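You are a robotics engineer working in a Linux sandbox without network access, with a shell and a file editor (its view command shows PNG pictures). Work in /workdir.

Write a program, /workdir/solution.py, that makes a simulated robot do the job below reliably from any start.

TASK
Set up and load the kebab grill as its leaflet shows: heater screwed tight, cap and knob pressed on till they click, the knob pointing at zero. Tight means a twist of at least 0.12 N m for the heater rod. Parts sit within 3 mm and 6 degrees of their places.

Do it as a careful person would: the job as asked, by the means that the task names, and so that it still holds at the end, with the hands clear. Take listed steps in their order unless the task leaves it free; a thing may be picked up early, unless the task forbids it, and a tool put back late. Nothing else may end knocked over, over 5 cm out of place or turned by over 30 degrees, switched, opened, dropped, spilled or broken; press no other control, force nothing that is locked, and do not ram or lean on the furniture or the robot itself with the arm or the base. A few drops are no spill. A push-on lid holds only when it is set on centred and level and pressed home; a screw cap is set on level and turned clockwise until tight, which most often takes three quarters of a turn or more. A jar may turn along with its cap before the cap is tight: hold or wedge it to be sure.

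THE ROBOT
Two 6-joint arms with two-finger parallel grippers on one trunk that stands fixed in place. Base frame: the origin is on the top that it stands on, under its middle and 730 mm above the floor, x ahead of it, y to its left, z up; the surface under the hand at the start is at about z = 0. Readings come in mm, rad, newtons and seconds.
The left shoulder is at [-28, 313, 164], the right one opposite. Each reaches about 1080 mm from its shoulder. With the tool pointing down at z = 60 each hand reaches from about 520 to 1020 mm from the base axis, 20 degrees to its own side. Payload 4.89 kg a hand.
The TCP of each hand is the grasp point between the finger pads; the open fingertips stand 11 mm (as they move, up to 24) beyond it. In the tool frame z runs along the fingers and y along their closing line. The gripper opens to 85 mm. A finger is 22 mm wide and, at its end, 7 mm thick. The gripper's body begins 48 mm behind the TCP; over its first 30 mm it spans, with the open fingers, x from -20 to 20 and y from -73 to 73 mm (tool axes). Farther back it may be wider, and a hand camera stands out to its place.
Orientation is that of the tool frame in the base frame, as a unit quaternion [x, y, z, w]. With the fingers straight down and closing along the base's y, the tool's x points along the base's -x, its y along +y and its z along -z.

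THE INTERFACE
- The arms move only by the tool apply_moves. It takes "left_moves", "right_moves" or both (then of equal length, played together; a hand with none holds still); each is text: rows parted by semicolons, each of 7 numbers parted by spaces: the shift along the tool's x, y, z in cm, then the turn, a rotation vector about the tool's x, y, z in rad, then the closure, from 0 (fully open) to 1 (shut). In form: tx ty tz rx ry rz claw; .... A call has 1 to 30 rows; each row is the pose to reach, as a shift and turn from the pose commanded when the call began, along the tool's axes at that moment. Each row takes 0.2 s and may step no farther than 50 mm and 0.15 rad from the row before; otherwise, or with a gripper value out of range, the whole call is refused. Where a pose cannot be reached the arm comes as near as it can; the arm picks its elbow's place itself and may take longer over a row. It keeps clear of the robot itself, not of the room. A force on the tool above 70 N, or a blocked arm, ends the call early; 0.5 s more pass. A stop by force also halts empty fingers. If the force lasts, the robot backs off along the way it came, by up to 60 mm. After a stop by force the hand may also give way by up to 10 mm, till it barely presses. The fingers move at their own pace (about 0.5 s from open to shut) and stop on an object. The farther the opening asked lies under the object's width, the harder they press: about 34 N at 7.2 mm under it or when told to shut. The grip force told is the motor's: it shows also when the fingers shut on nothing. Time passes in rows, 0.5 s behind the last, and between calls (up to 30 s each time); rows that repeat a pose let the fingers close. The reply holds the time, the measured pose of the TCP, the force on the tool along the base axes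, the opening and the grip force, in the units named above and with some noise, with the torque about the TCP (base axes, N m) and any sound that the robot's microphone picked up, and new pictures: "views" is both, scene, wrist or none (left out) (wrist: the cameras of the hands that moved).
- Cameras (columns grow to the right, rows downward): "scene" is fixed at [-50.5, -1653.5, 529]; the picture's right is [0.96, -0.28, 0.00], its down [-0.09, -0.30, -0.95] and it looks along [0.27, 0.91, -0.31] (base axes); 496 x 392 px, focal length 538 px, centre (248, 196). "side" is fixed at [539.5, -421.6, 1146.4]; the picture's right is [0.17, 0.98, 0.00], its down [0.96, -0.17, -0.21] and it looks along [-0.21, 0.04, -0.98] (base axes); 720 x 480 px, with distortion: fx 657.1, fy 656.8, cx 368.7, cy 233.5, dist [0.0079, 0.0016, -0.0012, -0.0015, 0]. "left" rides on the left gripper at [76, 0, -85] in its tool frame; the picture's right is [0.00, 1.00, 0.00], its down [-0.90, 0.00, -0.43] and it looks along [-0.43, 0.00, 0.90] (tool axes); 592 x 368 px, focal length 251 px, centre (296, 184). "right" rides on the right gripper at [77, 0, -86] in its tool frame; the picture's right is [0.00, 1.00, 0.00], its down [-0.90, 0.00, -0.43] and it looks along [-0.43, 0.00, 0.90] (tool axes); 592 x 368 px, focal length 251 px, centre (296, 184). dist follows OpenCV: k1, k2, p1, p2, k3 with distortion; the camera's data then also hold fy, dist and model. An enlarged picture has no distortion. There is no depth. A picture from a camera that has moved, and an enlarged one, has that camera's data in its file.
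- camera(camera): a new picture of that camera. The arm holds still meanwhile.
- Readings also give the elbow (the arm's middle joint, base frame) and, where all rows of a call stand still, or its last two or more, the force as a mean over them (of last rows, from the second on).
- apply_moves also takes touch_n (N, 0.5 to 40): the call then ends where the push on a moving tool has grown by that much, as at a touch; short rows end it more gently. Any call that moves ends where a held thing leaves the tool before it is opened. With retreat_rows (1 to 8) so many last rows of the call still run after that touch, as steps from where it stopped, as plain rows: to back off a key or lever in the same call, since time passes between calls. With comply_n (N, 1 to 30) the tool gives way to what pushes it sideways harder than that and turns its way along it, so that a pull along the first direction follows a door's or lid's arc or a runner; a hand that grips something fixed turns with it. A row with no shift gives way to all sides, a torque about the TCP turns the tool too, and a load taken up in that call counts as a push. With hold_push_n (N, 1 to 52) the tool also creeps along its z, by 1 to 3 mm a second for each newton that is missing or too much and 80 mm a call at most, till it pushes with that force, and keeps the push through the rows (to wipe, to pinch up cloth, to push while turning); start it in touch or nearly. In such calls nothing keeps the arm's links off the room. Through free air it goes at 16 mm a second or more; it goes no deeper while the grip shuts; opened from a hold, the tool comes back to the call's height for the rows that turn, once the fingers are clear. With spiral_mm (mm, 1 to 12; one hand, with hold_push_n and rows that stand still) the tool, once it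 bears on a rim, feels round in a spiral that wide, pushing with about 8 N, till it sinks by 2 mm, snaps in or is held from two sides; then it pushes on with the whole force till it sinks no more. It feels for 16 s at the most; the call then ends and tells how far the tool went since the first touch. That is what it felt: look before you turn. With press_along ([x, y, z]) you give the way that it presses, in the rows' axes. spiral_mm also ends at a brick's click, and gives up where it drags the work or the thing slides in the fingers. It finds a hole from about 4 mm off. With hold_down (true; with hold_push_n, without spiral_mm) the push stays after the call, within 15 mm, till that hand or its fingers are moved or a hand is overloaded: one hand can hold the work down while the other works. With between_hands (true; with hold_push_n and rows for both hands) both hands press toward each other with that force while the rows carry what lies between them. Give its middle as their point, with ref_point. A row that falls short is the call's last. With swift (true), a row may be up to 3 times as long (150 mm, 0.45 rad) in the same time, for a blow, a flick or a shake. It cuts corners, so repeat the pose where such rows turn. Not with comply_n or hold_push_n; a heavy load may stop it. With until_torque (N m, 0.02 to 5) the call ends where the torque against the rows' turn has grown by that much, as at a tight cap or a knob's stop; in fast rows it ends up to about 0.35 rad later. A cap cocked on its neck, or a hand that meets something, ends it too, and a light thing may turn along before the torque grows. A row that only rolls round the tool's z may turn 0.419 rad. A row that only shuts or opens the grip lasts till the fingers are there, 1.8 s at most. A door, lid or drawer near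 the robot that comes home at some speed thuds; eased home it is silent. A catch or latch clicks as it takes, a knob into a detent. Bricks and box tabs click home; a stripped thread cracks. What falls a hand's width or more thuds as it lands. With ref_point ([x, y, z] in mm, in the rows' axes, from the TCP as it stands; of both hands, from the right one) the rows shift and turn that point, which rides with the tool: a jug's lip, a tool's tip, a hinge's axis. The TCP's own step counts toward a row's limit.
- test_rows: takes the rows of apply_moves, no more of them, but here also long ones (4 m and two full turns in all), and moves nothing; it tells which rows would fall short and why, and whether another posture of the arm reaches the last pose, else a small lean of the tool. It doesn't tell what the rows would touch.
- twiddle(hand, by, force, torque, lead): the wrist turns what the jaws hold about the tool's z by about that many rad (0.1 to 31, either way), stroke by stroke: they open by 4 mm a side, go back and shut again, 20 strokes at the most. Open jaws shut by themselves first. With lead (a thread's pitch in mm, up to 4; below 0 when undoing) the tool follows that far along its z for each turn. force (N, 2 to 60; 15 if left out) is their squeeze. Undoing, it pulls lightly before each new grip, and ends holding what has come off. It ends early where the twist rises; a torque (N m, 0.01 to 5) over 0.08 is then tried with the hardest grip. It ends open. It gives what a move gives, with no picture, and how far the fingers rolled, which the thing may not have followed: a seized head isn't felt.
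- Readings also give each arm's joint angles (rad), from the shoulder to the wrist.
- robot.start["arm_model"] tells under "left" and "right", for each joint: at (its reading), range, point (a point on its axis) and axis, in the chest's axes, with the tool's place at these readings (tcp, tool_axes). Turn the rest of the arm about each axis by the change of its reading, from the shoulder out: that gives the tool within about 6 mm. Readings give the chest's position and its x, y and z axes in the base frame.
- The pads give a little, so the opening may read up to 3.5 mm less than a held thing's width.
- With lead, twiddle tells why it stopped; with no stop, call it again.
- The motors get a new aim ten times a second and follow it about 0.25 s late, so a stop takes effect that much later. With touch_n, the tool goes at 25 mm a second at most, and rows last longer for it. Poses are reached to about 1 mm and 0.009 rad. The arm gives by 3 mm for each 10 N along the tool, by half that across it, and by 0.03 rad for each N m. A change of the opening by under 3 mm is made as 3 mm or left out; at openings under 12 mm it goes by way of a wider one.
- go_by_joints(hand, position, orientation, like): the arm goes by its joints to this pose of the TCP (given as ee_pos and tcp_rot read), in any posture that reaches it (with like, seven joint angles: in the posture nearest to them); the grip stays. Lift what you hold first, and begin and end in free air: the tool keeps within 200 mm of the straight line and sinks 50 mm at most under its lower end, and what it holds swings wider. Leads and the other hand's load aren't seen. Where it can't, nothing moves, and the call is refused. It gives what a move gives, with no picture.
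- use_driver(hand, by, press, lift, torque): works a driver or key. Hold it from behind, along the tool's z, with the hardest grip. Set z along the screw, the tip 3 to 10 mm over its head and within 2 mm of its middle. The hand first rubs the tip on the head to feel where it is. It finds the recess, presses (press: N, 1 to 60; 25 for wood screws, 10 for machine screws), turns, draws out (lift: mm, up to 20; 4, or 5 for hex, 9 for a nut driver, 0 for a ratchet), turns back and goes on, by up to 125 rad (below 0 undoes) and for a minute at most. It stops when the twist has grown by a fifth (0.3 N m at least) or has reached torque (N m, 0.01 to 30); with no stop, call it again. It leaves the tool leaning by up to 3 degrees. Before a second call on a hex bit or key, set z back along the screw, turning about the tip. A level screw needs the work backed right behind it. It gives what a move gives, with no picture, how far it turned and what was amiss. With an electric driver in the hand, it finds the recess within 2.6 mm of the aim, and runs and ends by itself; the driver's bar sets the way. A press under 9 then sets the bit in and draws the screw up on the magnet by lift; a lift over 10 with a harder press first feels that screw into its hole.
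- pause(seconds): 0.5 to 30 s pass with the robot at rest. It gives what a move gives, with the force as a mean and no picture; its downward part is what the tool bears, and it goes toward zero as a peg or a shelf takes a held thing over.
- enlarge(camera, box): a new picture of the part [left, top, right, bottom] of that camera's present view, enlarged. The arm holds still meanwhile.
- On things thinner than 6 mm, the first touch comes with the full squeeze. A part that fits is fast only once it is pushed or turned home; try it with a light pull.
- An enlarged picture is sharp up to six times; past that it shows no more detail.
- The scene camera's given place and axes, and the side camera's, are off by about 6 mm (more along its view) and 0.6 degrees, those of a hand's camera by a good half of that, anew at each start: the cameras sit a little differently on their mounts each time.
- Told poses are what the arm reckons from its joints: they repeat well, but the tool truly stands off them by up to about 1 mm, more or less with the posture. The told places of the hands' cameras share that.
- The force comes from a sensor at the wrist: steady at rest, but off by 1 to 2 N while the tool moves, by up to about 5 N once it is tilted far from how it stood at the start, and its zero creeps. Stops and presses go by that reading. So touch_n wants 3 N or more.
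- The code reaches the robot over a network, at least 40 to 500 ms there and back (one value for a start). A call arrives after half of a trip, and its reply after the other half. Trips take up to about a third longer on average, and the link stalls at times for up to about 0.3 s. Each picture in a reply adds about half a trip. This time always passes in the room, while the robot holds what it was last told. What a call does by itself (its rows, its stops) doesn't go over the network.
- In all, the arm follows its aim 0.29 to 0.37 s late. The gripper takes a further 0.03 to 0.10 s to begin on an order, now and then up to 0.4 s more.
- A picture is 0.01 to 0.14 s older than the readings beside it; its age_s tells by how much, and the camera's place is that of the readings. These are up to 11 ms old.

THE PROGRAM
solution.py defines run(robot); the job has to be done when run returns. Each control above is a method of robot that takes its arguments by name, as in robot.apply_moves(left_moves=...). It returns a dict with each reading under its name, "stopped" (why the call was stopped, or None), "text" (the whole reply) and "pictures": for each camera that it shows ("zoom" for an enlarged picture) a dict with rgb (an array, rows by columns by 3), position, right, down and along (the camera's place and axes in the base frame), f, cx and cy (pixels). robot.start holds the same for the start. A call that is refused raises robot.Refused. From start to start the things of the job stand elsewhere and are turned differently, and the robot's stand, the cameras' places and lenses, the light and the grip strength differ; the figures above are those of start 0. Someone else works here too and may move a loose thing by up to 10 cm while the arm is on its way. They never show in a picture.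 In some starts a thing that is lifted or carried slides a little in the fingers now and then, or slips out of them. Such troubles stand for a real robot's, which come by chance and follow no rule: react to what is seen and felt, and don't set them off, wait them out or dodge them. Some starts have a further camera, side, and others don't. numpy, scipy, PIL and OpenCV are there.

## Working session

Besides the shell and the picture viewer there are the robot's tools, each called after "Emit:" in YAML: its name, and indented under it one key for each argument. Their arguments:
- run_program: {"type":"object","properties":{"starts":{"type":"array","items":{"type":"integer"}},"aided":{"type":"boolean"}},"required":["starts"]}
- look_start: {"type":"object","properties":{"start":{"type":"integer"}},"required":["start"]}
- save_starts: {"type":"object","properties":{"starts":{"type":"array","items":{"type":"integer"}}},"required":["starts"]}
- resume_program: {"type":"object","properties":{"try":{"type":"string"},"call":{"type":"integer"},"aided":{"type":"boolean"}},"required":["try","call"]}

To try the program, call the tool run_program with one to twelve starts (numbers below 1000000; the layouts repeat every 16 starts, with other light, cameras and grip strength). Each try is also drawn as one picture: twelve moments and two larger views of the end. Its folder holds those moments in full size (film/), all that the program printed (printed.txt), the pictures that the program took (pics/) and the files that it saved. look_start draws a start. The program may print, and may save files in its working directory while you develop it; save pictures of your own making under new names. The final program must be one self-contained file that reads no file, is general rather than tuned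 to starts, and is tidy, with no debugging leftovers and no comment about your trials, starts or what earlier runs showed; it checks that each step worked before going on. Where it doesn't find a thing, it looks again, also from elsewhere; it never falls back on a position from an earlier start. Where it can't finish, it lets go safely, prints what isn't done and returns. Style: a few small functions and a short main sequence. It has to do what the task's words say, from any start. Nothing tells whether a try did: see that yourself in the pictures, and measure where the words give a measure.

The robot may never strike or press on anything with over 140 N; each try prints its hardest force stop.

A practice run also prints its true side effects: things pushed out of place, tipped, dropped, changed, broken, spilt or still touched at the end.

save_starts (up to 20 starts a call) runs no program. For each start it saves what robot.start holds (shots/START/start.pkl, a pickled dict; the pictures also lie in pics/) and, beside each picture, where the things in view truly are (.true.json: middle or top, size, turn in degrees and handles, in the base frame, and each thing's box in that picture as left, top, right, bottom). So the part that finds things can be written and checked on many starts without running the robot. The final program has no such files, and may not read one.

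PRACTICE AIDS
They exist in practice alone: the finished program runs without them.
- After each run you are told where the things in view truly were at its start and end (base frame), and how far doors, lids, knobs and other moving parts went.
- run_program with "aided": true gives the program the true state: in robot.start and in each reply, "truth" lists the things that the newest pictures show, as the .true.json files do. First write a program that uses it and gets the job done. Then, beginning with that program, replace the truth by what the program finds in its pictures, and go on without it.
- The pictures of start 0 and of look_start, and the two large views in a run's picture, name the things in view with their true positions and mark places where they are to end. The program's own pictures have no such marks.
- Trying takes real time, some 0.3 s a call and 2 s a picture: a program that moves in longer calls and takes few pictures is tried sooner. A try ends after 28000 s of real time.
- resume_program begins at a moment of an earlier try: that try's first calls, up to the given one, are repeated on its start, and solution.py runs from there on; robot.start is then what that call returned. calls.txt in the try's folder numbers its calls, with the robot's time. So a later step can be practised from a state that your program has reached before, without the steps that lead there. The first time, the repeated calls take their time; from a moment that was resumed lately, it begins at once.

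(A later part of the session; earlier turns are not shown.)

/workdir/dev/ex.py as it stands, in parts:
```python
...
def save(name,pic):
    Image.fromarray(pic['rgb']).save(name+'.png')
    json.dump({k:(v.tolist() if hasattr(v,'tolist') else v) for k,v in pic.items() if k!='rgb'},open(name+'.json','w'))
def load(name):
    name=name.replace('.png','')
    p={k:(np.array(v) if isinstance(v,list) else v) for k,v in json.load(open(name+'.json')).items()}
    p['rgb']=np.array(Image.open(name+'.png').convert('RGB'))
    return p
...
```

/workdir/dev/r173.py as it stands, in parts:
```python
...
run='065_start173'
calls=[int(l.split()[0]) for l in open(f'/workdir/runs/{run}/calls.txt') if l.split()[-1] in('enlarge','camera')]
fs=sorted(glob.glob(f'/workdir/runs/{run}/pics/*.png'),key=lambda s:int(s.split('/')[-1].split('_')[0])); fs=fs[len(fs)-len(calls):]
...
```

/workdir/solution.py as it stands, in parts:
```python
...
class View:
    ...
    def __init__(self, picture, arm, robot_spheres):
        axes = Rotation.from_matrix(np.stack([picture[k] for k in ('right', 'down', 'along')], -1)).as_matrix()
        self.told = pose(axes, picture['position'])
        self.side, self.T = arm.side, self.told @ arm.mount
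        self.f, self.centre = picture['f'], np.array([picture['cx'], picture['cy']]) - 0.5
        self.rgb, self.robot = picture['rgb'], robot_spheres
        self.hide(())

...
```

View /workdir/runs/066_start157/film.png

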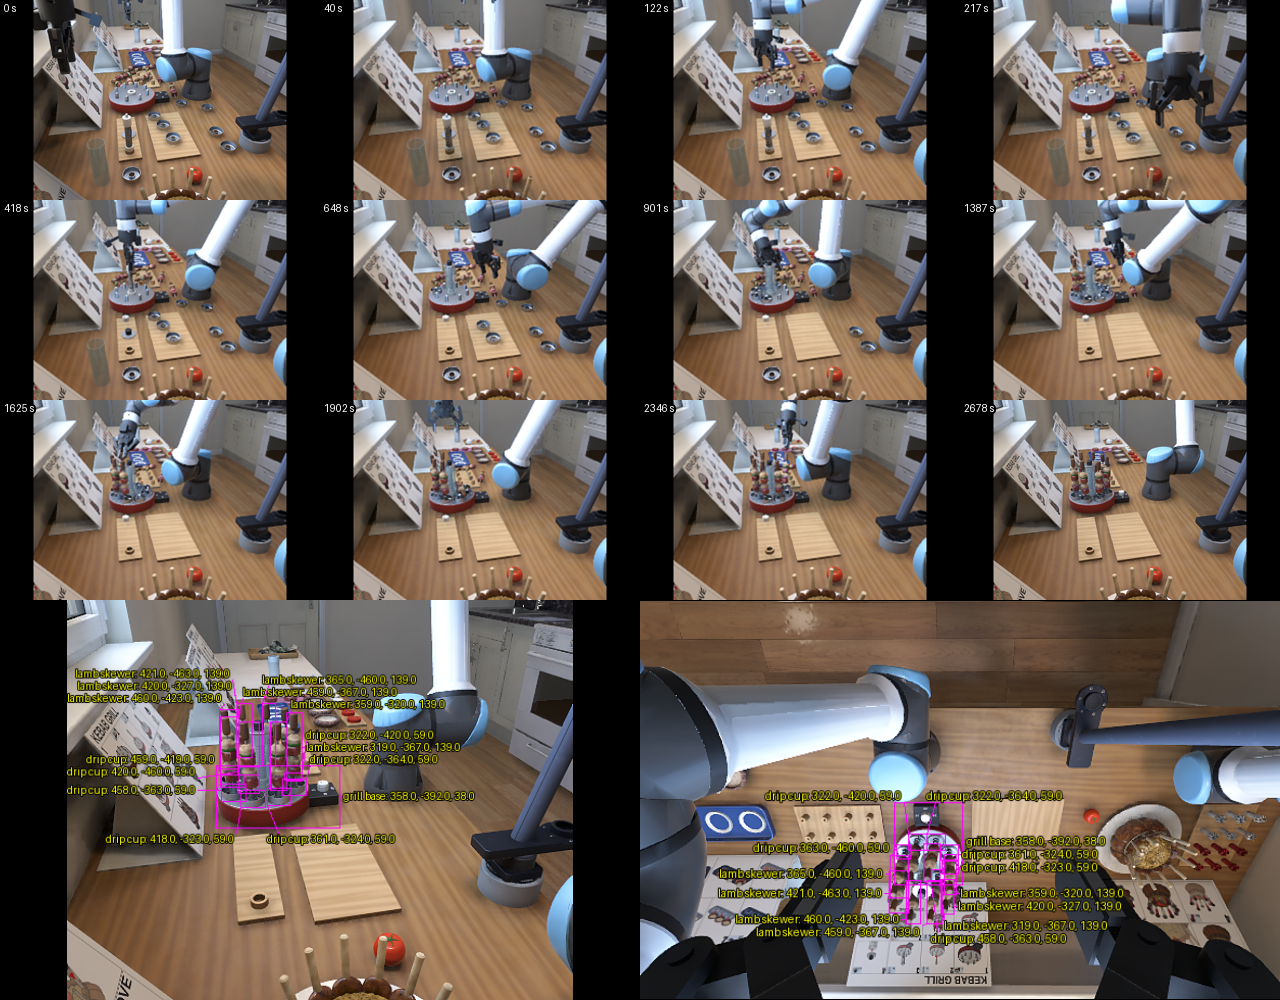

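```bash
cd /workdir/dev; python3 final.py /workdir/solution.py; cp ../solution.py ../tmp/final_0410.py; rm -rf ../tmp/src_0410; cp -r ../src ../tmp/src_0410; diff ../tmp/final_0200.py ../solution.py; cd ../tmp && python3 -c "import sys; sys.path.insert(0,'..'); import solution; print('imports')"
```

```text
2064 lines
391a392
> HELD_SKEWER = Kind('skewer in a hand', [replace(p, edges=0.4) if p.low == 35 else p for p in SKEWER.pieces])
565,566c566,567
< def attitudes_of(kind):
<     """The ways in which a kind may rest, in groups from the most likely on."""
---
> def attitudes_of(kind, aloft=False):
>     """The ways in which a kind may rest, in groups from the most likely on; aloft, a skewer may lean at any angle."""
569c570
<         pitch, yaw = grid([0, 0.35], circle(24)).T
---
>         pitch, yaw = grid([-0.3, 0, 0.35, 0.7, 1, 1.3] if aloft else [0, 0.35], circle(24)).T
575c576
< def spots_for(kind, views, box):
---
> def spots_for(kind, views, box, aloft):
578c579,580
<     spots = grid(*(np.arange(*ends, step) for ends in np.transpose(box)), [15, 35, 55] if kind is SKEWER else [5])
---
>     heights = np.arange(15, 170 if aloft else 60, 20) if kind is SKEWER else [5]
>     spots = grid(*(np.arange(*ends, step) for ends in np.transpose(box)), heights)
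599c601
< def detect(kind, views, box, known, wanted, credit):
---
> def detect(kind, views, box, known, wanted, credit, aloft=False):
605c607
<     spots, step = spots_for(kind, views, box)
---
>     spots, step = spots_for(kind, views, box, aloft)
607c609
<     for attitudes in attitudes_of(kind) * (1 + (kind is SKEWER)) if len(spots) else ():
---
>     for attitudes in attitudes_of(kind, aloft) * (1 + (kind is SKEWER)) if len(spots) else ():
1588c1590,1592
<     """The held part's pose: much as it was gripped, unless the view clearly says that it has slid between the pads."""
---
>     """The held part's pose: much as it was gripped, unless the view says that it has slid between the pads.
> 
>     A skewer swings easily, so with one of them more swings are tried, and the view is believed sooner."""
1590,1594c1594,1602
<     firm = (1, 0.6, 0.1, 0.2, 1 if held.kind is SKEWER else 0.3, 0.1)
<     fits = [refine(held, [view], 1.5, 0.02, others, firm, pads, 3, 0.2)]
<     for pivot in (0, -0.17, 0.17, -0.35, 0.35):
<         slid = Part(held.kind, pads @ turn(Y, pivot) @ inv(pads) @ held.T)
<         fits.append(refine(slid, [view], 4, 0.08, others, (1, 0.3, 1, 0.1, 1, 0.1), pads, 5, 0.2))
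---
>     swings = held.kind is SKEWER
> 
>     def fit(pivot, reach, swing, free, rounds):
>         guess = Part(HELD_SKEWER if swings else held.kind, pads @ turn(Y, pivot) @ inv(pads) @ held.T)
>         return refine(guess, [view], reach, swing, others, free, pads, rounds, 0.2)
> 
>     firm = [fit(pivot, 1.5, 0.02, (1, 0.6, 0.1, 0.2, 1 if swings else 0.3, 0.1), 3)
>             for pivot in ((0, -0.06, 0.06, -0.12, 0.12) if swings else (0,))]
>     fits = firm + [fit(pivot, 4, 0.08, (1, 0.3, 1, 0.1, 1, 0.1), 5) for pivot in (0, -0.17, 0.17, -0.35, 0.35)]
1596c1604,1606
<     likely = np.exp(-(norm(at(slides), axis=1) / 16) ** 2 - dot(rotvec(slides), rotvec(slides))) * ([1.3] + [1] * 5)
---
>     distance, angle, trust = (25, np.inf, 1.05) if swings else (16, 1, 1.3)
>     likely = np.exp(-(norm(at(slides), axis=1) / distance) ** 2 - (norm(rotvec(slides), axis=1) / angle) ** 2)
>     likely[:len(firm)] *= trust
1911c1921,1923
<     """Searches the table for missing parts in so many places at most: those near the hints, and the less searched."""
---
>     """Searches the table for missing parts in so many places at most: those near the hints, and the less searched.
> 
>     A skewer is also looked for on the grill."""
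1922,1923c1934,1937
<             box = middle[:2] + [[-190], [190]]
<             verify(world, detect(kind, views, box, world.rivals(kind, views), 2, world.credit))
---
>             for centre, aloft in [(middle, False)] + [(world.grill.middle, True)] * (kind is SKEWER):
>                 box = centre[:2] + [[-190], [190]]
>                 if world.missing(kind):
>                     verify(world, detect(kind, views, box, world.rivals(kind, views), 2, world.credit, aloft))
imports
```

Emit:
run_program:
  starts: [177,178,179,180,181,189]

```text
start 177: the program ran to its end; ended at 2526 s after 1096 calls; force stops 0; side effects: none; picture: runs/067_start177/film.png
truly, at the start (base frame, mm): grill base middle [356.0, 7.0, 38.0], turned -90.0 degrees; drip cup middle [245.0, 162.0, 19.0], turned 90.0 degrees; lamb skewer middle [167.0, -260.0, 15.0], turned -24.0 degrees; drip cup middle [321.0, 163.0, 19.0], turned 90.0 degrees; lamb skewer middle [212.0, -437.0, 15.0], turned -59.0 degrees; drip cup middle [339.0, 379.0, 19.0], turned -158.0 degrees; lamb skewer middle [401.0, -158.0, 15.0], turned -39.0 degrees; drip cup middle [347.0, 485.0, 9.0], turned 110.0 degrees; lamb skewer middle [415.0, -388.0, 15.0], turned 141.0 degrees; drip cup middle [244.0, 305.0, 19.0], turned 90.0 degrees; lamb skewer middle [173.0, -8.0, 15.0], turned 149.0 degrees; drip cup middle [330.0, 236.0, 19.0], turned -86.0 degrees; lamb skewer middle [467.0, -197.0, 15.0], turned -48.0 degrees; drip cup middle [218.0, 400.0, 19.0], turned -134.0 degrees; lamb skewer middle [163.0, -121.0, 15.0], turned -53.0 degrees; drip cup middle [111.0, 289.0, 9.0], turned -179.0 degrees
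truly, at the end (base frame, mm): grill base middle [356.0, 6.0, 38.0], turned -90.0 degrees; drip cup middle [457.0, 34.0, 59.0], turned -147.0 degrees; lamb skewer middle [361.0, 71.0, 139.0], turned 12.0 degrees; drip cup middle [457.0, -22.0, 59.0], turned -105.0 degrees; lamb skewer middle [316.0, -19.0, 139.0], turned 104.0 degrees; drip cup middle [417.0, 75.0, 59.0], turned 23.0 degrees; lamb skewer middle [455.0, 31.0, 139.0], turned 144.0 degrees; drip cup middle [360.0, 75.0, 59.0], turned 4.0 degrees; lamb skewer middle [323.0, 39.0, 139.0], turned 120.0 degrees; drip cup middle [360.0, -61.0, 59.0], turned 46.0 degrees; lamb skewer middle [457.0, -18.0, 139.0], turned 165.0 degrees; drip cup middle [416.0, -62.0, 59.0], turned 5.0 degrees; lamb skewer middle [420.0, 71.0, 139.0], turned 89.0 degrees; drip cup middle [320.0, 35.0, 59.0], turned 78.0 degrees; lamb skewer middle [419.0, -65.0, 139.0], turned -179.0 degrees; drip cup middle [320.0, -22.0, 59.0], turned -98.0 degrees
The grill is set up and loaded.

start 178: the program ran to its end; ended at 2502 s after 1131 calls; force stops 0; side effects: none; picture: runs/067_start178/film.png
truly, at the start (base frame, mm): grill base middle [343.0, -395.0, 38.0], turned -90.0 degrees; drip cup middle [527.0, -42.0, 9.0], turned -68.0 degrees; lamb skewer middle [403.0, -654.0, 15.0], turned -58.0 degrees; drip cup middle [318.0, -211.0, 19.0], turned 171.0 degrees; lamb skewer middle [352.0, -853.0, 15.0], turned 175.0 degrees; drip cup middle [163.0, -201.0, 9.0], turned -67.0 degrees; lamb skewer middle [227.0, -607.0, 29.0], turned 75.0 degrees; drip cup middle [73.0, -84.0, 9.0], turned 143.0 degrees; lamb skewer middle [148.0, -593.0, 15.0], turned -30.0 degrees; drip cup middle [237.0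, -82.0, 19.0], turned 90.0 degrees; lamb skewer middle [401.0, -609.0, 15.0], turned -71.0 degrees; drip cup middle [444.0, 95.0, 9.0], turned 4.0 degrees; lamb skewer middle [153.0, -752.0, 15.0], turned -143.0 degrees; drip cup middle [181.0, 15.0, 14.0], turned 4.0 degrees; lamb skewer middle [163.0, -819.0, 15.0], turned 59.0 degrees; drip cup middle [313.0, -11.0, 19.0], turned 90.0 degrees
truly, at the end (base frame, mm): grill base middle [345.0, -395.0, 38.0], turned -91.0 degrees; drip cup middle [406.0, -328.0, 59.0], turned 150.0 degrees; lamb skewer middle [405.0, -460.0, 139.0], turned 21.0 degrees; drip cup middle [446.0, -425.0, 59.0], turned 81.0 degrees; lamb skewer middle [308.0, -363.0, 139.0], turned 29.0 degrees; drip cup middle [446.0, -368.0, 59.0], turned -78.0 degrees; lamb skewer middle [448.0, -422.0, 139.0], turned 43.0 degrees; drip cup middle [310.0, -366.0, 59.0], turned -77.0 degrees; lamb skewer middle [352.0, -466.0, 139.0], turned -152.0 degrees; drip cup middle [404.0, -464.0, 59.0], turned -132.0 degrees; lamb skewer middle [410.0, -324.0, 139.0], turned -130.0 degrees; drip cup middle [308.0, -422.0, 59.0], turned 3.0 degrees; lamb skewer middle [353.0, -324.0, 139.0], turned 13.0 degrees; drip cup middle [350.0, -326.0, 59.0], turned 92.0 degrees; lamb skewer middle [307.0, -419.0, 139.0], turned -8.0 degrees; drip cup middle [348.0, -464.0, 59.0], turned 30.0 degrees
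The grill is set up and loaded.

start 179: the program ran to its end; ended at 2528 s after 1149 calls; force stops 0; side effects: none; picture: runs/067_start179/film.png
truly, at the start (base frame, mm): grill base middle [342.0, -495.0, 38.0], turned -90.0 degrees; drip cup middle [237.0, -325.0, 19.0], turned 90.0 degrees; lamb skewer middle [165.0, -597.0, 16.0], turned 65.0 degrees; drip cup middle [313.0, -325.0, 19.0], turned 90.0 degrees; lamb skewer middle [482.0, -733.0, 15.0], turned -18.0 degrees; drip cup middle [94.0, -279.0, 9.0], turned -2.0 degrees; lamb skewer middle [153.0, -748.0, 15.0], turned -66.0 degrees; drip cup middle [328.0, -233.0, 19.0], turned -152.0 degrees; lamb skewer middle [307.0, -764.0, 25.0], turned -91.0 degrees; drip cup middle [227.0, -196.0, 19.0], turned -97.0 degrees; lamb skewer middle [200.0, -936.0, 16.0], turned 121.0 degrees; drip cup middle [62.0, -164.0, 9.0], turned -47.0 degrees; lamb skewer middle [373.0, -709.0, 21.0], turned -96.0 degrees; drip cup middle [307.0, -119.0, 19.0], turned -96.0 degrees; lamb skewer middle [166.0, -539.0, 15.0], turned -111.0 degrees; drip cup middle [403.0, -16.0, 9.0], turned 111.0 degrees
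truly, at the end (base frame, mm): grill base middle [346.0, -482.0, 38.0], turned -112.0 degrees; drip cup middle [450.0, -494.0, 59.0], turned 117.0 degrees; lamb skewer middle [432.0, -546.0, 139.0], turned -166.0 degrees; drip cup middle [428.0, -547.0, 59.0], turned -82.0 degrees; lamb skewer middle [375.0, -425.0, 139.0], turned -115.0 degrees; drip cup middle [376.0, -420.0, 59.0], turned 39.0 degrees; lamb skewer middle [328.0, -550.0, 139.0], turned 7.0 degrees; drip cup middle [376.0, -569.0, 59.0], turned -13.0 degrees; lamb skewer middle [374.0, -572.0, 139.0], turned 112.0 degrees; drip cup middle [428.0, -443.0, 59.0], turned -116.0 degrees; lamb skewer middle [302.0, -491.0, 139.0], turned 7.0 degrees; drip cup middle [324.0, -443.0, 59.0], turned 30.0 degrees; lamb skewer middle [430.0, -439.0, 139.0], turned 7.0 degrees; drip cup middle [324.0, -547.0, 59.0], turned -8.0 degrees; lamb skewer middle [452.0, -491.0, 139.0], turned 43.0 degrees; drip cup middle [302.0, -495.0, 59.0], turned -178.0 degrees
The grill is set up and loaded.

start 180: the program ran to its end; ended at 2299 s after 1128 calls; force stops 0; side effects: none; picture: runs/067_start180/film.png
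truly, at the start (base frame, mm): grill base middle [343.0, -95.0, 38.0], turned -90.0 degrees; drip cup middle [161.0, 31.0, 9.0], turned 89.0 degrees; lamb skewer middle [406.0, -459.0, 25.0], turned 164.0 degrees; drip cup middle [198.0, 207.0, 17.0], turned -84.0 degrees; lamb skewer middle [299.0, -540.0, 15.0], turned -86.0 degrees; drip cup middle [41.0, 266.0, 9.0], turned -119.0 degrees; lamb skewer middle [513.0, -333.0, 22.0], turned -4.0 degrees; drip cup middle [87.0, 90.0, 9.0], turned -102.0 degrees; lamb skewer middle [431.0, -476.0, 15.0], turned 165.0 degrees; drip cup middle [520.0, 236.0, 9.0], turned -104.0 degrees; lamb skewer middle [248.0, -380.0, 16.0], turned 27.0 degrees; drip cup middle [324.0, 153.0, 19.0], turned -147.0 degrees; lamb skewer middle [477.0, -231.0, 15.0], turned 149.0 degrees; drip cup middle [237.0, 289.0, 19.0], turned 90.0 degrees; lamb skewer middle [420.0, -357.0, 27.0], turned 65.0 degrees; drip cup middle [332.0, 327.0, 16.0], turned 76.0 degrees
truly, at the end (base frame, mm): grill base middle [343.0, -95.0, 38.0], turned -90.0 degrees; drip cup middle [443.0, -67.0, 59.0], turned 105.0 degrees; lamb skewer middle [406.0, -160.0, 139.0], turned 74.0 degrees; drip cup middle [307.0, -123.0, 59.0], turned 136.0 degrees; lamb skewer middle [307.0, -123.0, 139.0], turned 54.0 degrees; drip cup middle [347.0, -163.0, 59.0], turned -43.0 degrees; lamb skewer middle [347.0, -31.0, 139.0], turned -75.0 degrees; drip cup middle [443.0, -123.0, 59.0], turned 170.0 degrees; lamb skewer middle [348.0, -160.0, 139.0], turned 166.0 degrees; drip cup middle [347.0, -27.0, 59.0], turned 155.0 degrees; lamb skewer middle [307.0, -62.0, 139.0], turned 89.0 degrees; drip cup middle [404.0, -27.0, 59.0], turned 142.0 degrees; lamb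 skewer middle [400.0, -28.0, 139.0], turned 69.0 degrees; drip cup middle [404.0, -164.0, 59.0], turned 60.0 degrees; lamb skewer middle [442.0, -127.0, 139.0], turned -108.0 degrees; drip cup middle [307.0, -66.0, 59.0], turned 3.0 degrees
The grill is set up and loaded.

start 181: the program ran to its end; ended at 2157 s after 1028 calls; force stops 0; side effects: none; picture: runs/067_start181/film.png
truly, at the start (base frame, mm): grill base middle [336.0, -399.0, 38.0], turned -89.0 degrees; drip cup middle [237.0, -225.0, 19.0], turned 90.0 degrees; lamb skewer middle [401.0, -579.0, 15.0], turned 82.0 degrees; drip cup middle [528.0, -88.0, 9.0], turned 102.0 degrees; lamb skewer middle [308.0, -605.0, 31.0], turned -107.0 degrees; drip cup middle [237.0, -154.0, 19.0], turned 90.0 degrees; lamb skewer middle [389.0, -650.0, 16.0], turned -55.0 degrees; drip cup middle [109.0, -307.0, 9.0], turned -160.0 degrees; lamb skewer middle [207.0, -717.0, 25.0], turned -179.0 degrees; drip cup middle [306.0, -27.0, 19.0], turned 41.0 degrees; lamb skewer middle [165.0, -542.0, 15.0], turned -22.0 degrees; drip cup middle [138.0, -210.0, 9.0], turned 97.0 degrees; lamb skewer middle [276.0, -724.0, 51.0], turned 138.0 degrees; drip cup middle [15.0, -115.0, 9.0], turned 107.0 degrees; lamb skewer middle [223.0, -529.0, 23.0], turned -35.0 degrees; drip cup middle [420.0, 70.0, 9.0], turned -75.0 degrees
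truly, at the end (base frame, mm): grill base middle [338.0, -400.0, 38.0], turned -89.0 degrees; drip cup middle [439.0, -425.0, 59.0], turned 18.0 degrees; lamb skewer middle [435.0, -429.0, 139.0], turned 151.0 degrees; drip cup middle [343.0, -468.0, 59.0], turned -150.0 degrees; lamb skewer middle [401.0, -330.0, 139.0], turned 124.0 degrees; drip cup middle [399.0, -467.0, 59.0], turned -141.0 degrees; lamb skewer middle [342.0, -335.0, 139.0], turned 15.0 degrees; drip cup middle [437.0, -370.0, 59.0], turned -156.0 degrees; lamb skewer middle [304.0, -375.0, 139.0], turned 30.0 degrees; drip cup middle [340.0, -331.0, 59.0], turned -61.0 degrees; lamb skewer middle [401.0, -470.0, 139.0], turned -173.0 degrees; drip cup middle [397.0, -331.0, 59.0], turned 90.0 degrees; lamb skewer middle [339.0, -466.0, 139.0], turned 0.0 degrees; drip cup middle [302.0, -428.0, 59.0], turned -73.0 degrees; lamb skewer middle [439.0, -366.0, 139.0], turned 175.0 degrees; drip cup middle [302.0, -372.0, 59.0], turned 139.0 degrees
The grill is set up and loaded.

start 189: the program ran to its end; ended at 2490 s after 984 calls; force stops 0; side effects: none; picture: runs/067_start189/film.png
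truly, at the start (base frame, mm): grill base middle [357.0, -391.0, 38.0], turned -89.0 degrees; drip cup middle [105.0, -84.0, 9.0], turned -33.0 degrees; lamb skewer middle [384.0, -603.0, 15.0], turned -177.0 degrees; drip cup middle [313.0, -225.0, 19.0], turned 90.0 degrees; lamb skewer middle [375.0, -810.0, 18.0], turned 144.0 degrees; drip cup middle [291.0, -153.0, 19.0], turned -91.0 degrees; lamb skewer middle [410.0, -705.0, 17.0], turned -61.0 degrees; drip cup middle [274.0, -68.0, 19.0], turned 71.0 degrees; lamb skewer middle [434.0, -575.0, 15.0], turned 32.0 degrees; drip cup middle [101.0, 5.0, 9.0], turned -110.0 degrees; lamb skewer middle [172.0, -462.0, 15.0], turned -6.0 degrees; drip cup middle [167.0, -324.0, 9.0], turned -81.0 degrees; lamb skewer middle [195.0, -646.0, 15.0], turned -19.0 degrees; drip cup middle [67.0, -260.0, 9.0], turned 157.0 degrees; lamb skewer middle [301.0, -622.0, 32.0], turned 142.0 degrees; drip cup middle [431.0, 62.0, 9.0], turned -125.0 degrees
truly, at the end (base frame, mm): grill base middle [357.0, -391.0, 38.0], turned -89.0 degrees; drip cup middle [360.0, -323.0, 59.0], turned 76.0 degrees; lamb skewer middle [459.0, -413.0, 139.0], turned -121.0 degrees; drip cup middle [458.0, -417.0, 59.0], turned -101.0 degrees; lamb skewer middle [366.0, -462.0, 139.0], turned 30.0 degrees; drip cup middle [420.0, -457.0, 59.0], turned 45.0 degrees; lamb skewer middle [418.0, -454.0, 139.0], turned 151.0 degrees; drip cup middle [415.0, -321.0, 59.0], turned -1.0 degrees; lamb skewer middle [454.0, -357.0, 139.0], turned 1.0 degrees; drip cup middle [320.0, -363.0, 59.0], turned 12.0 degrees; lamb skewer middle [324.0, -423.0, 139.0], turned -29.0 degrees; drip cup middle [457.0, -360.0, 59.0], turned -77.0 degrees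; lamb skewer middle [358.0, -326.0, 139.0], turned 31.0 degrees; drip cup middle [363.0, -459.0, 59.0], turned -88.0 degrees; lamb skewer middle [419.0, -324.0, 139.0], turned 6.0 degrees; drip cup middle [322.0, -420.0, 59.0], turned -117.0 degrees
The grill is set up and loaded.
```

```bash
cd /workdir; cmp solution.py tmp/final_0410.py && echo "final file in place"; cat dev/knobs.py; python3 dev/knobs.py 067
```

```text
final file in place
import sys,glob,numpy as np,cv2
from PIL import Image
ims=[]
for r in sorted(sum((glob.glob(f'/workdir/runs/{a}*') for a in sys.argv[1:]),[])):
    fs=sorted(glob.glob(r+'/pics/*.png'),key=lambda s:int(s.split('/')[-1].split('_')[0]))
    im=cv2.resize(np.array(Image.open(fs[-1]).convert('RGB')),(370,230),interpolation=cv2.INTER_AREA)
    cv2.putText(im,r.split('/')[-1],(4,14),0,0.5,(255,255,0),1); ims.append(im)
cols=4; rows=-(-len(ims)//cols); m=np.zeros((rows*230,cols*370,3),np.uint8)
for k,im in enumerate(ims): m[k//cols*230:k//cols*230+230,k%cols*370:k%cols*370+370]=im
Image.fromarray(m).save('/workdir/tmp/m.png')
```

View /workdir/tmp/m.png

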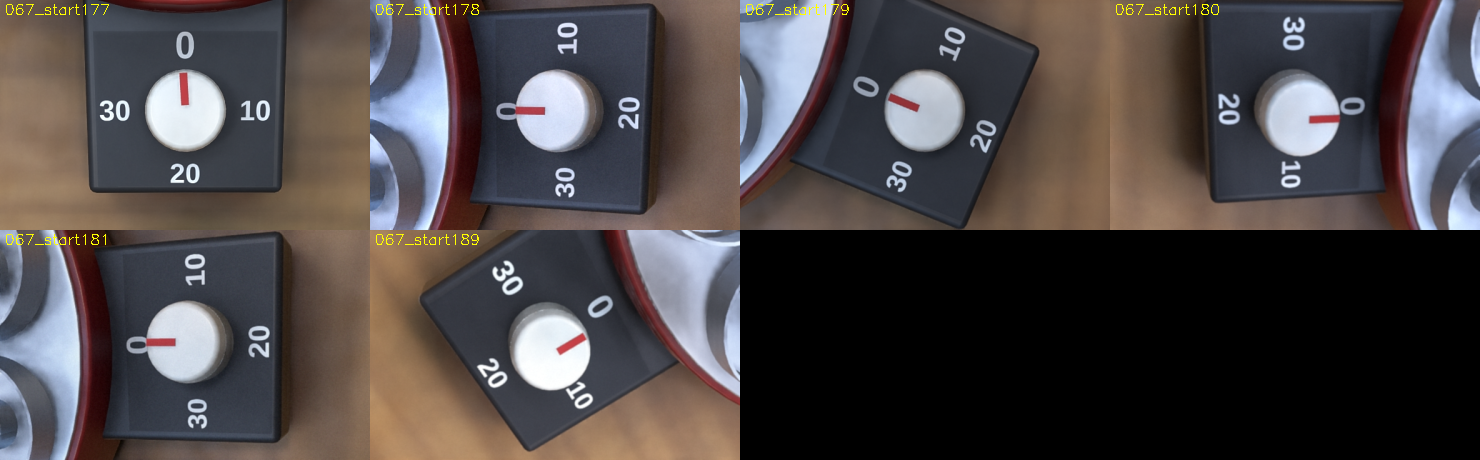

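Emit:
run_program:
  starts: [174,175,183,185,187,198]

```text
start 174: the program ran to its end; ended at 2456 s after 1102 calls; force stops 0; side effects: none; picture: runs/068_start174/film.png
truly, at the start (base frame, mm): grill base middle [355.0, -16.0, 38.0], turned -86.0 degrees; drip cup middle [237.0, 175.0, 19.0], turned 90.0 degrees; lamb skewer middle [237.0, -199.0, 33.0], turned 13.0 degrees; drip cup middle [313.0, 175.0, 19.0], turned 90.0 degrees; lamb skewer middle [383.0, -350.0, 33.0], turned -24.0 degrees; drip cup middle [125.0, 181.0, 9.0], turned 54.0 degrees; lamb skewer middle [253.0, -360.0, 25.0], turned -102.0 degrees; drip cup middle [313.0, 246.0, 19.0], turned 90.0 degrees; lamb skewer middle [175.0, -198.0, 16.0], turned 48.0 degrees; drip cup middle [239.0, 285.0, 19.0], turned -177.0 degrees; lamb skewer middle [435.0, -372.0, 15.0], turned -142.0 degrees; drip cup middle [313.0, 318.0, 19.0], turned 90.0 degrees; lamb skewer middle [326.0, -471.0, 15.0], turned -107.0 degrees; drip cup middle [92.0, 296.0, 9.0], turned -28.0 degrees; lamb skewer middle [175.0, 29.0, 15.0], turned -55.0 degrees; drip cup middle [296.0, 418.0, 19.0], turned 157.0 degrees
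truly, at the end (base frame, mm): grill base middle [355.0, -16.0, 38.0], turned -86.0 degrees; drip cup middle [453.0, 19.0, 59.0], turned -132.0 degrees; lamb skewer middle [458.0, -33.0, 139.0], turned -84.0 degrees; drip cup middle [457.0, -37.0, 59.0], turned -114.0 degrees; lamb skewer middle [357.0, 49.0, 139.0], turned 97.0 degrees; lamb skewer middle [420.0, -80.0, 139.0], turned 90.0 degrees; drip cup middle [421.0, -79.0, 59.0], turned 144.0 degrees; lamb skewer middle [412.0, 60.0, 139.0], turned 64.0 degrees; drip cup middle [364.0, -84.0, 59.0], turned 142.0 degrees; lamb skewer middle [318.0, 13.0, 139.0], turned 108.0 degrees; drip cup middle [317.0, 10.0, 59.0], turned -9.0 degrees; lamb skewer middle [324.0, -50.0, 139.0], turned -147.0 degrees; drip cup middle [321.0, -46.0, 59.0], turned -126.0 degrees; lamb skewer middle [456.0, 16.0, 139.0], turned 19.0 degrees; drip cup middle [354.0, 53.0, 59.0], turned 18.0 degrees; lamb skewer middle [365.0, -87.0, 139.0], turned -161.0 degrees
The grill is set up and loaded.

start 175: the program ran to its end; ended at 2418 s after 964 calls; force stops 0; side effects: none; picture: runs/068_start175/film.png
truly, at the start (base frame, mm): grill base middle [303.0, -296.0, 38.0], turned -89.0 degrees; drip cup middle [83.0, -185.0, 9.0], turned -78.0 degrees; lamb skewer middle [407.0, -591.0, 15.0], turned 81.0 degrees; drip cup middle [269.0, -109.0, 19.0], turned 171.0 degrees; lamb skewer middle [344.0, -522.0, 32.0], turned -2.0 degrees; drip cup middle [131.0, 15.0, 9.0], turned -151.0 degrees; lamb skewer middle [405.0, -639.0, 15.0], turned 61.0 degrees; drip cup middle [515.0, -24.0, 9.0], turned 2.0 degrees; lamb skewer middle [164.0, -661.0, 15.0], turned -50.0 degrees; drip cup middle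 [87.0, 126.0, 9.0], turned 44.0 degrees; lamb skewer middle [431.0, -557.0, 15.0], turned 84.0 degrees; drip cup middle [252.0, 22.0, 19.0], turned -2.0 degrees; lamb skewer middle [315.0, -735.0, 21.0], turned -148.0 degrees; drip cup middle [237.0, 89.0, 19.0], turned 90.0 degrees; lamb skewer middle [375.0, -743.0, 15.0], turned -3.0 degrees; drip cup middle [421.0, 179.0, 9.0], turned 161.0 degrees
truly, at the end (base frame, mm): grill base middle [304.0, -294.0, 38.0], turned -89.0 degrees; drip cup middle [404.0, -321.0, 59.0], turned 75.0 degrees; lamb skewer middle [267.0, -262.0, 139.0], turned 45.0 degrees; drip cup middle [404.0, -265.0, 59.0], turned -157.0 degrees; lamb skewer middle [406.0, -317.0, 139.0], turned -86.0 degrees; drip cup middle [307.0, -226.0, 59.0], turned -58.0 degrees; lamb skewer middle [310.0, -358.0, 139.0], turned 16.0 degrees; drip cup middle [363.0, -225.0, 59.0], turned -71.0 degrees; lamb skewer middle [366.0, -221.0, 139.0], turned 16.0 degrees; drip cup middle [268.0, -323.0, 59.0], turned -72.0 degrees; lamb skewer middle [362.0, -359.0, 139.0], turned -107.0 degrees; drip cup middle [366.0, -361.0, 59.0], turned 16.0 degrees; lamb skewer middle [407.0, -261.0, 139.0], turned 52.0 degrees; drip cup middle [309.0, -363.0, 59.0], turned 62.0 degrees; lamb skewer middle [266.0, -319.0, 139.0], turned 102.0 degrees; drip cup middle [267.0, -266.0, 59.0], turned 27.0 degrees
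The grill is set up and loaded.

start 183: the program ran to its end; ended at 2377 s after 1073 calls; force stops 0; side effects: none; picture: runs/068_start183/film.png
truly, at the start (base frame, mm): grill base middle [349.0, -499.0, 38.0], turned -89.0 degrees; drip cup middle [237.0, -325.0, 19.0], turned 90.0 degrees; lamb skewer middle [162.0, -908.0, 15.0], turned -98.0 degrees; drip cup middle [332.0, -340.0, 19.0], turned 94.0 degrees; lamb skewer middle [225.0, -781.0, 29.0], turned 142.0 degrees; drip cup middle [333.0, -22.0, 9.0], turned 110.0 degrees; lamb skewer middle [365.0, -830.0, 15.0], turned 173.0 degrees; drip cup middle [317.0, -198.0, 19.0], turned -27.0 degrees; lamb skewer middle [176.0, -754.0, 32.0], turned 120.0 degrees; drip cup middle [528.0, -137.0, 9.0], turned -79.0 degrees; lamb skewer middle [361.0, -726.0, 21.0], turned -45.0 degrees; drip cup middle [460.0, -43.0, 9.0], turned -16.0 degrees; lamb skewer middle [118.0, -707.0, 15.0], turned 20.0 degrees; drip cup middle [211.0, -140.0, 19.0], turned 148.0 degrees; lamb skewer middle [430.0, -726.0, 15.0], turned -23.0 degrees; drip cup middle [333.0, -100.0, 19.0], turned -3.0 degrees
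truly, at the end (base frame, mm): grill base middle [348.0, -489.0, 38.0], turned -112.0 degrees; drip cup middle [452.0, -500.0, 59.0], turned 86.0 degrees; lamb skewer middle [300.0, -501.0, 139.0], turned -53.0 degrees; drip cup middle [431.0, -553.0, 59.0], turned -78.0 degrees; lamb skewer middle [381.0, -425.0, 139.0], turned 28.0 degrees; drip cup middle [325.0, -449.0, 59.0], turned 14.0 degrees; lamb skewer middle [329.0, -551.0, 139.0], turned 7.0 degrees; drip cup middle [379.0, -575.0, 59.0], turned 89.0 degrees; lamb skewer middle [380.0, -579.0, 139.0], turned 127.0 degrees; drip cup middle [431.0, -449.0, 59.0], turned 157.0 degrees; lamb skewer middle [431.0, -452.0, 139.0], turned 173.0 degrees; drip cup middle [304.0, -501.0, 59.0], turned 55.0 degrees; lamb skewer middle [329.0, -447.0, 139.0], turned 24.0 degrees; drip cup middle [327.0, -555.0, 59.0], turned -179.0 degrees; lamb skewer middle [430.0, -557.0, 139.0], turned 143.0 degrees; drip cup middle [377.0, -428.0, 59.0], turned -143.0 degrees
The grill is set up and loaded.

start 185: the program ran to its end; ended at 2478 s after 1004 calls; force stops 0; side effects: none; picture: runs/068_start185/film.png
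truly, at the start (base frame, mm): grill base middle [342.0, -495.0, 38.0], turned -90.0 degrees; drip cup middle [237.0, -325.0, 19.0], turned 90.0 degrees; lamb skewer middle [293.0, -948.0, 15.0], turned -70.0 degrees; drip cup middle [335.0, -336.0, 19.0], turned -170.0 degrees; lamb skewer middle [183.0, -858.0, 21.0], turned -132.0 degrees; drip cup middle [88.0, -191.0, 9.0], turned -100.0 degrees; lamb skewer middle [185.0, -568.0, 15.0], turned -139.0 degrees; drip cup middle [451.0, -11.0, 9.0], turned 27.0 degrees; lamb skewer middle [260.0, -830.0, 25.0], turned 80.0 degrees; drip cup middle [342.0, -23.0, 9.0], turned -54.0 degrees; lamb skewer middle [382.0, -777.0, 19.0], turned 128.0 degrees; drip cup middle [313.0, -182.0, 19.0], turned 90.0 degrees; lamb skewer middle [417.0, -710.0, 15.0], turned 121.0 degrees; drip cup middle [148.0, -312.0, 9.0], turned -113.0 degrees; lamb skewer middle [89.0, -624.0, 15.0], turned -154.0 degrees; drip cup middle [131.0, -86.0, 9.0], turned 108.0 degrees
truly, at the end (base frame, mm): grill base middle [347.0, -481.0, 38.0], turned -113.0 degrees; drip cup middle [451.0, -493.0, 59.0], turned 86.0 degrees; lamb skewer middle [307.0, -496.0, 139.0], turned -101.0 degrees; drip cup middle [429.0, -546.0, 59.0], turned 36.0 degrees; lamb skewer middle [326.0, -542.0, 139.0], turned 6.0 degrees; drip cup middle [377.0, -420.0, 59.0], turned 155.0 degrees; lamb skewer middle [433.0, -444.0, 139.0], turned -28.0 degrees; drip cup middle [325.0, -441.0, 59.0], turned -100.0 degrees; lamb skewer middle [327.0, -445.0, 139.0], turned 36.0 degrees; drip cup middle [325.0, -546.0, 59.0], turned -103.0 degrees; lamb skewer middle [372.0, -568.0, 139.0], turned 127.0 degrees; drip cup middle [430.0, -442.0, 59.0], turned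 55.0 degrees; lamb skewer middle [381.0, -416.0, 139.0], turned -8.0 degrees; drip cup middle [377.0, -567.0, 59.0], turned 110.0 degrees; lamb skewer middle [430.0, -546.0, 139.0], turned 143.0 degrees; drip cup middle [304.0, -493.0, 59.0], turned -47.0 degrees
The grill is set up and loaded.

start 187: the program ran to its end; ended at 2355 s after 1046 calls; force stops 0; side effects: none; picture: runs/068_start187/film.png
truly, at the start (base frame, mm): grill base middle [309.0, -85.0, 38.0], turned -89.0 degrees; drip cup middle [237.0, 75.0, 19.0], turned 90.0 degrees; lamb skewer middle [476.0, -190.0, 15.0], turned 152.0 degrees; drip cup middle [312.0, 195.0, 19.0], turned -23.0 degrees; lamb skewer middle [453.0, -350.0, 15.0], turned 4.0 degrees; drip cup middle [349.0, 373.0, 9.0], turned 120.0 degrees; lamb skewer middle [406.0, -304.0, 15.0], turned 162.0 degrees; drip cup middle [130.0, 139.0, 9.0], turned -90.0 degrees; lamb skewer middle [185.0, -274.0, 15.0], turned -10.0 degrees; drip cup middle [310.0, 287.0, 19.0], turned -18.0 degrees; lamb skewer middle [253.0, -544.0, 15.0], turned -94.0 degrees; drip cup middle [524.0, 340.0, 9.0], turned -61.0 degrees; lamb skewer middle [248.0, -176.0, 15.0], turned 66.0 degrees; drip cup middle [237.0, 289.0, 19.0], turned 90.0 degrees; lamb skewer middle [361.0, -394.0, 30.0], turned 129.0 degrees; drip cup middle [108.0, 240.0, 9.0], turned 117.0 degrees
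truly, at the end (base frame, mm): grill base middle [309.0, -85.0, 38.0], turned -88.0 degrees; drip cup middle [410.0, -54.0, 59.0], turned -57.0 degrees; lamb skewer middle [277.0, -111.0, 139.0], turned -92.0 degrees; drip cup middle [369.0, -15.0, 59.0], turned -109.0 degrees; lamb skewer middle [413.0, -107.0, 139.0], turned -179.0 degrees; drip cup middle [316.0, -154.0, 59.0], turned 63.0 degrees; lamb skewer middle [318.0, -156.0, 139.0], turned -178.0 degrees; drip cup middle [411.0, -111.0, 59.0], turned -116.0 degrees; lamb skewer middle [372.0, -12.0, 139.0], turned 41.0 degrees; drip cup middle [312.0, -17.0, 59.0], turned -164.0 degrees; lamb skewer middle [374.0, -155.0, 139.0], turned -178.0 degrees; drip cup middle [275.0, -114.0, 59.0], turned -102.0 degrees; lamb skewer middle [410.0, -51.0, 139.0], turned -8.0 degrees; drip cup middle [372.0, -151.0, 59.0], turned 61.0 degrees; lamb skewer middle [271.0, -61.0, 139.0], turned 6.0 degrees; drip cup middle [272.0, -59.0, 59.0], turned 46.0 degrees
The grill is set up and loaded.

start 198: the program ran to its end; ended at 2617 s after 1090 calls; force stops 0; side effects: none; picture: runs/068_start198/film.png
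truly, at the start (base frame, mm): grill base middle [343.0, -145.0, 38.0], turned -90.0 degrees; drip cup middle [122.0, 48.0, 9.0], turned -44.0 degrees; lamb skewer middle [395.0, -484.0, 15.0], turned -43.0 degrees; drip cup middle [150.0, -79.0, 9.0], turned 180.0 degrees; lamb skewer middle [159.0, -282.0, 15.0], turned 107.0 degrees; drip cup middle [330.0, 320.0, 9.0], turned 6.0 degrees; lamb skewer middle [278.0, -584.0, 24.0], turned -138.0 degrees; drip cup middle [297.0, 138.0, 19.0], turned -32.0 degrees; lamb skewer middle [160.0, -173.0, 15.0], turned -19.0 degrees; drip cup middle [289.0, 235.0, 19.0], turned -76.0 degrees; lamb skewer middle [276.0, -258.0, 41.0], turned 142.0 degrees; drip cup middle [102.0, 146.0, 9.0], turned 72.0 degrees; lamb skewer middle [426.0, -345.0, 15.0], turned 159.0 degrees; drip cup middle [113.0, 266.0, 9.0], turned 48.0 degrees; lamb skewer middle [330.0, -468.0, 25.0], turned 113.0 degrees; drip cup middle [481.0, 305.0, 9.0], turned -66.0 degrees
truly, at the end (base frame, mm): grill base middle [343.0, -145.0, 38.0], turned -90.0 degrees; drip cup middle [404.0, -76.0, 59.0], turned 1.0 degrees; lamb skewer middle [403.0, -212.0, 139.0], turned -33.0 degrees; drip cup middle [443.0, -117.0, 59.0], turned 134.0 degrees; lamb skewer middle [344.0, -73.0, 139.0], turned 141.0 degrees; drip cup middle [348.0, -213.0, 59.0], turned -51.0 degrees; lamb skewer middle [308.0, -177.0, 139.0], turned 158.0 degrees; drip cup middle [444.0, -173.0, 59.0], turned 75.0 degrees; lamb skewer middle [440.0, -175.0, 139.0], turned 105.0 degrees; drip cup middle [405.0, -213.0, 59.0], turned -90.0 degrees; lamb skewer middle [350.0, -210.0, 139.0], turned -144.0 degrees; drip cup middle [347.0, -77.0, 59.0], turned -121.0 degrees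; lamb skewer middle [440.0, -114.0, 139.0], turned -180.0 degrees; drip cup middle [308.0, -173.0, 59.0], turned -90.0 degrees; lamb skewer middle [305.0, -113.0, 139.0], turned 111.0 degrees; drip cup middle [307.0, -116.0, 59.0], turned -110.0 degrees
The grill is set up and loaded.
```

```bash
cd /workdir; cmp solution.py tmp/final_0410.py && echo "final file in place"; python3 dev/knobs.py 068; cp tmp/m.png tmp/knobs068.png; python3 - <<'EOF'
import glob,numpy as np,cv2,json
from PIL import Image
runs=sorted(glob.glob('/workdir/runs/06[78]_*'))
print(sorted(glob.glob(runs[0]+'/film/*')))
ims=[]
for r in runs:
    calls=[l.split() for l in open(r+'/calls.txt')]
    fs=sorted(glob.glob(r+'/pics/*.png'),key=lambda s:int(s.split('/')[-1].split('_')[0]))
    js=[json.load(open(x[:-4]+'.json')) for x in fs]
    searches=[x.split('/')[-1][:4] for x,j in list(zip(fs,js))[40:] if 'zoom' in x and 362<j['f']<378 and j['position'][2]>330 and j['along'][2]<-0.9]
    print(r.split('/')[-1],'twiddles',sum(c[-1]=='twiddle' for c in calls),'search pictures',searches)
    im=np.array(Image.open(sorted(glob.glob(r+'/film/*'))[-1]).convert('RGB')); ims.append((r.split('/')[-1],im))
print([i.shape for _,i in ims])
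m=np.zeros((3*330,4*370,3),np.uint8)
for k,(n,im) in enumerate(ims):
    im=cv2.resize(im,(370,330),interpolation=cv2.INTER_AREA); cv2.putText(im,n,(4,14),0,0.5,(255,255,0),1); m[k//4*330:k//4*330+330,k%4*370:k%4*370+370]=im
Image.fromarray(m).save('/workdir/tmp/ends.png')
EOF
```

```text
final file in place
['/workdir/runs/067_start177/film/00_0s.png', '/workdir/runs/067_start177/film/01_37s.png', '/workdir/runs/067_start177/film/02_113s.png', '/workdir/runs/067_start177/film/03_176s.png', '/workdir/runs/067_start177/film/04_428s.png', '/workdir/runs/067_start177/film/05_595s.png', '/workdir/runs/067_start177/film/06_905s.png', '/workdir/runs/067_start177/film/07_1253s.png', '/workdir/runs/067_start177/film/08_1540s.png', '/workdir/runs/067_start177/film/09_1806s.png', '/workdir/runs/067_start177/film/10_2222s.png', '/workdir/runs/067_start177/film/11_2526s.png']
067_start177 twiddles 3 search pictures ['537_', '540_', '793_', '796_', '856_', '859_']
067_start178 twiddles 3 search pictures ['1047', '1050']
067_start179 twiddles 3 search pictures ['983_']
067_start180 twiddles 3 search pictures ['1075', '1078']
067_start181 twiddles 3 search pictures ['272_', '275_', '287_', '290_']
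067_start189 twiddles 3 search pictures ['422_', '425_']
068_start174 twiddles 3 search pictures ['505_', '508_', '1010', '1013']
068_start175 twiddles 3 search pictures []
068_start183 twiddles 3 search pictures ['645_', '648_']
068_start185 twiddles 3 search pictures []
068_start187 twiddles 3 search pictures ['988_', '991_']
068_start198 twiddles 3 search pictures []
[(400, 640, 3), (400, 640, 3), (400, 640, 3), (400, 640, 3), (400, 640, 3), (400, 640, 3), (400, 640, 3), (400, 640, 3), (400, 640, 3), (400, 640, 3), (400, 640, 3), (400, 640, 3)]
```

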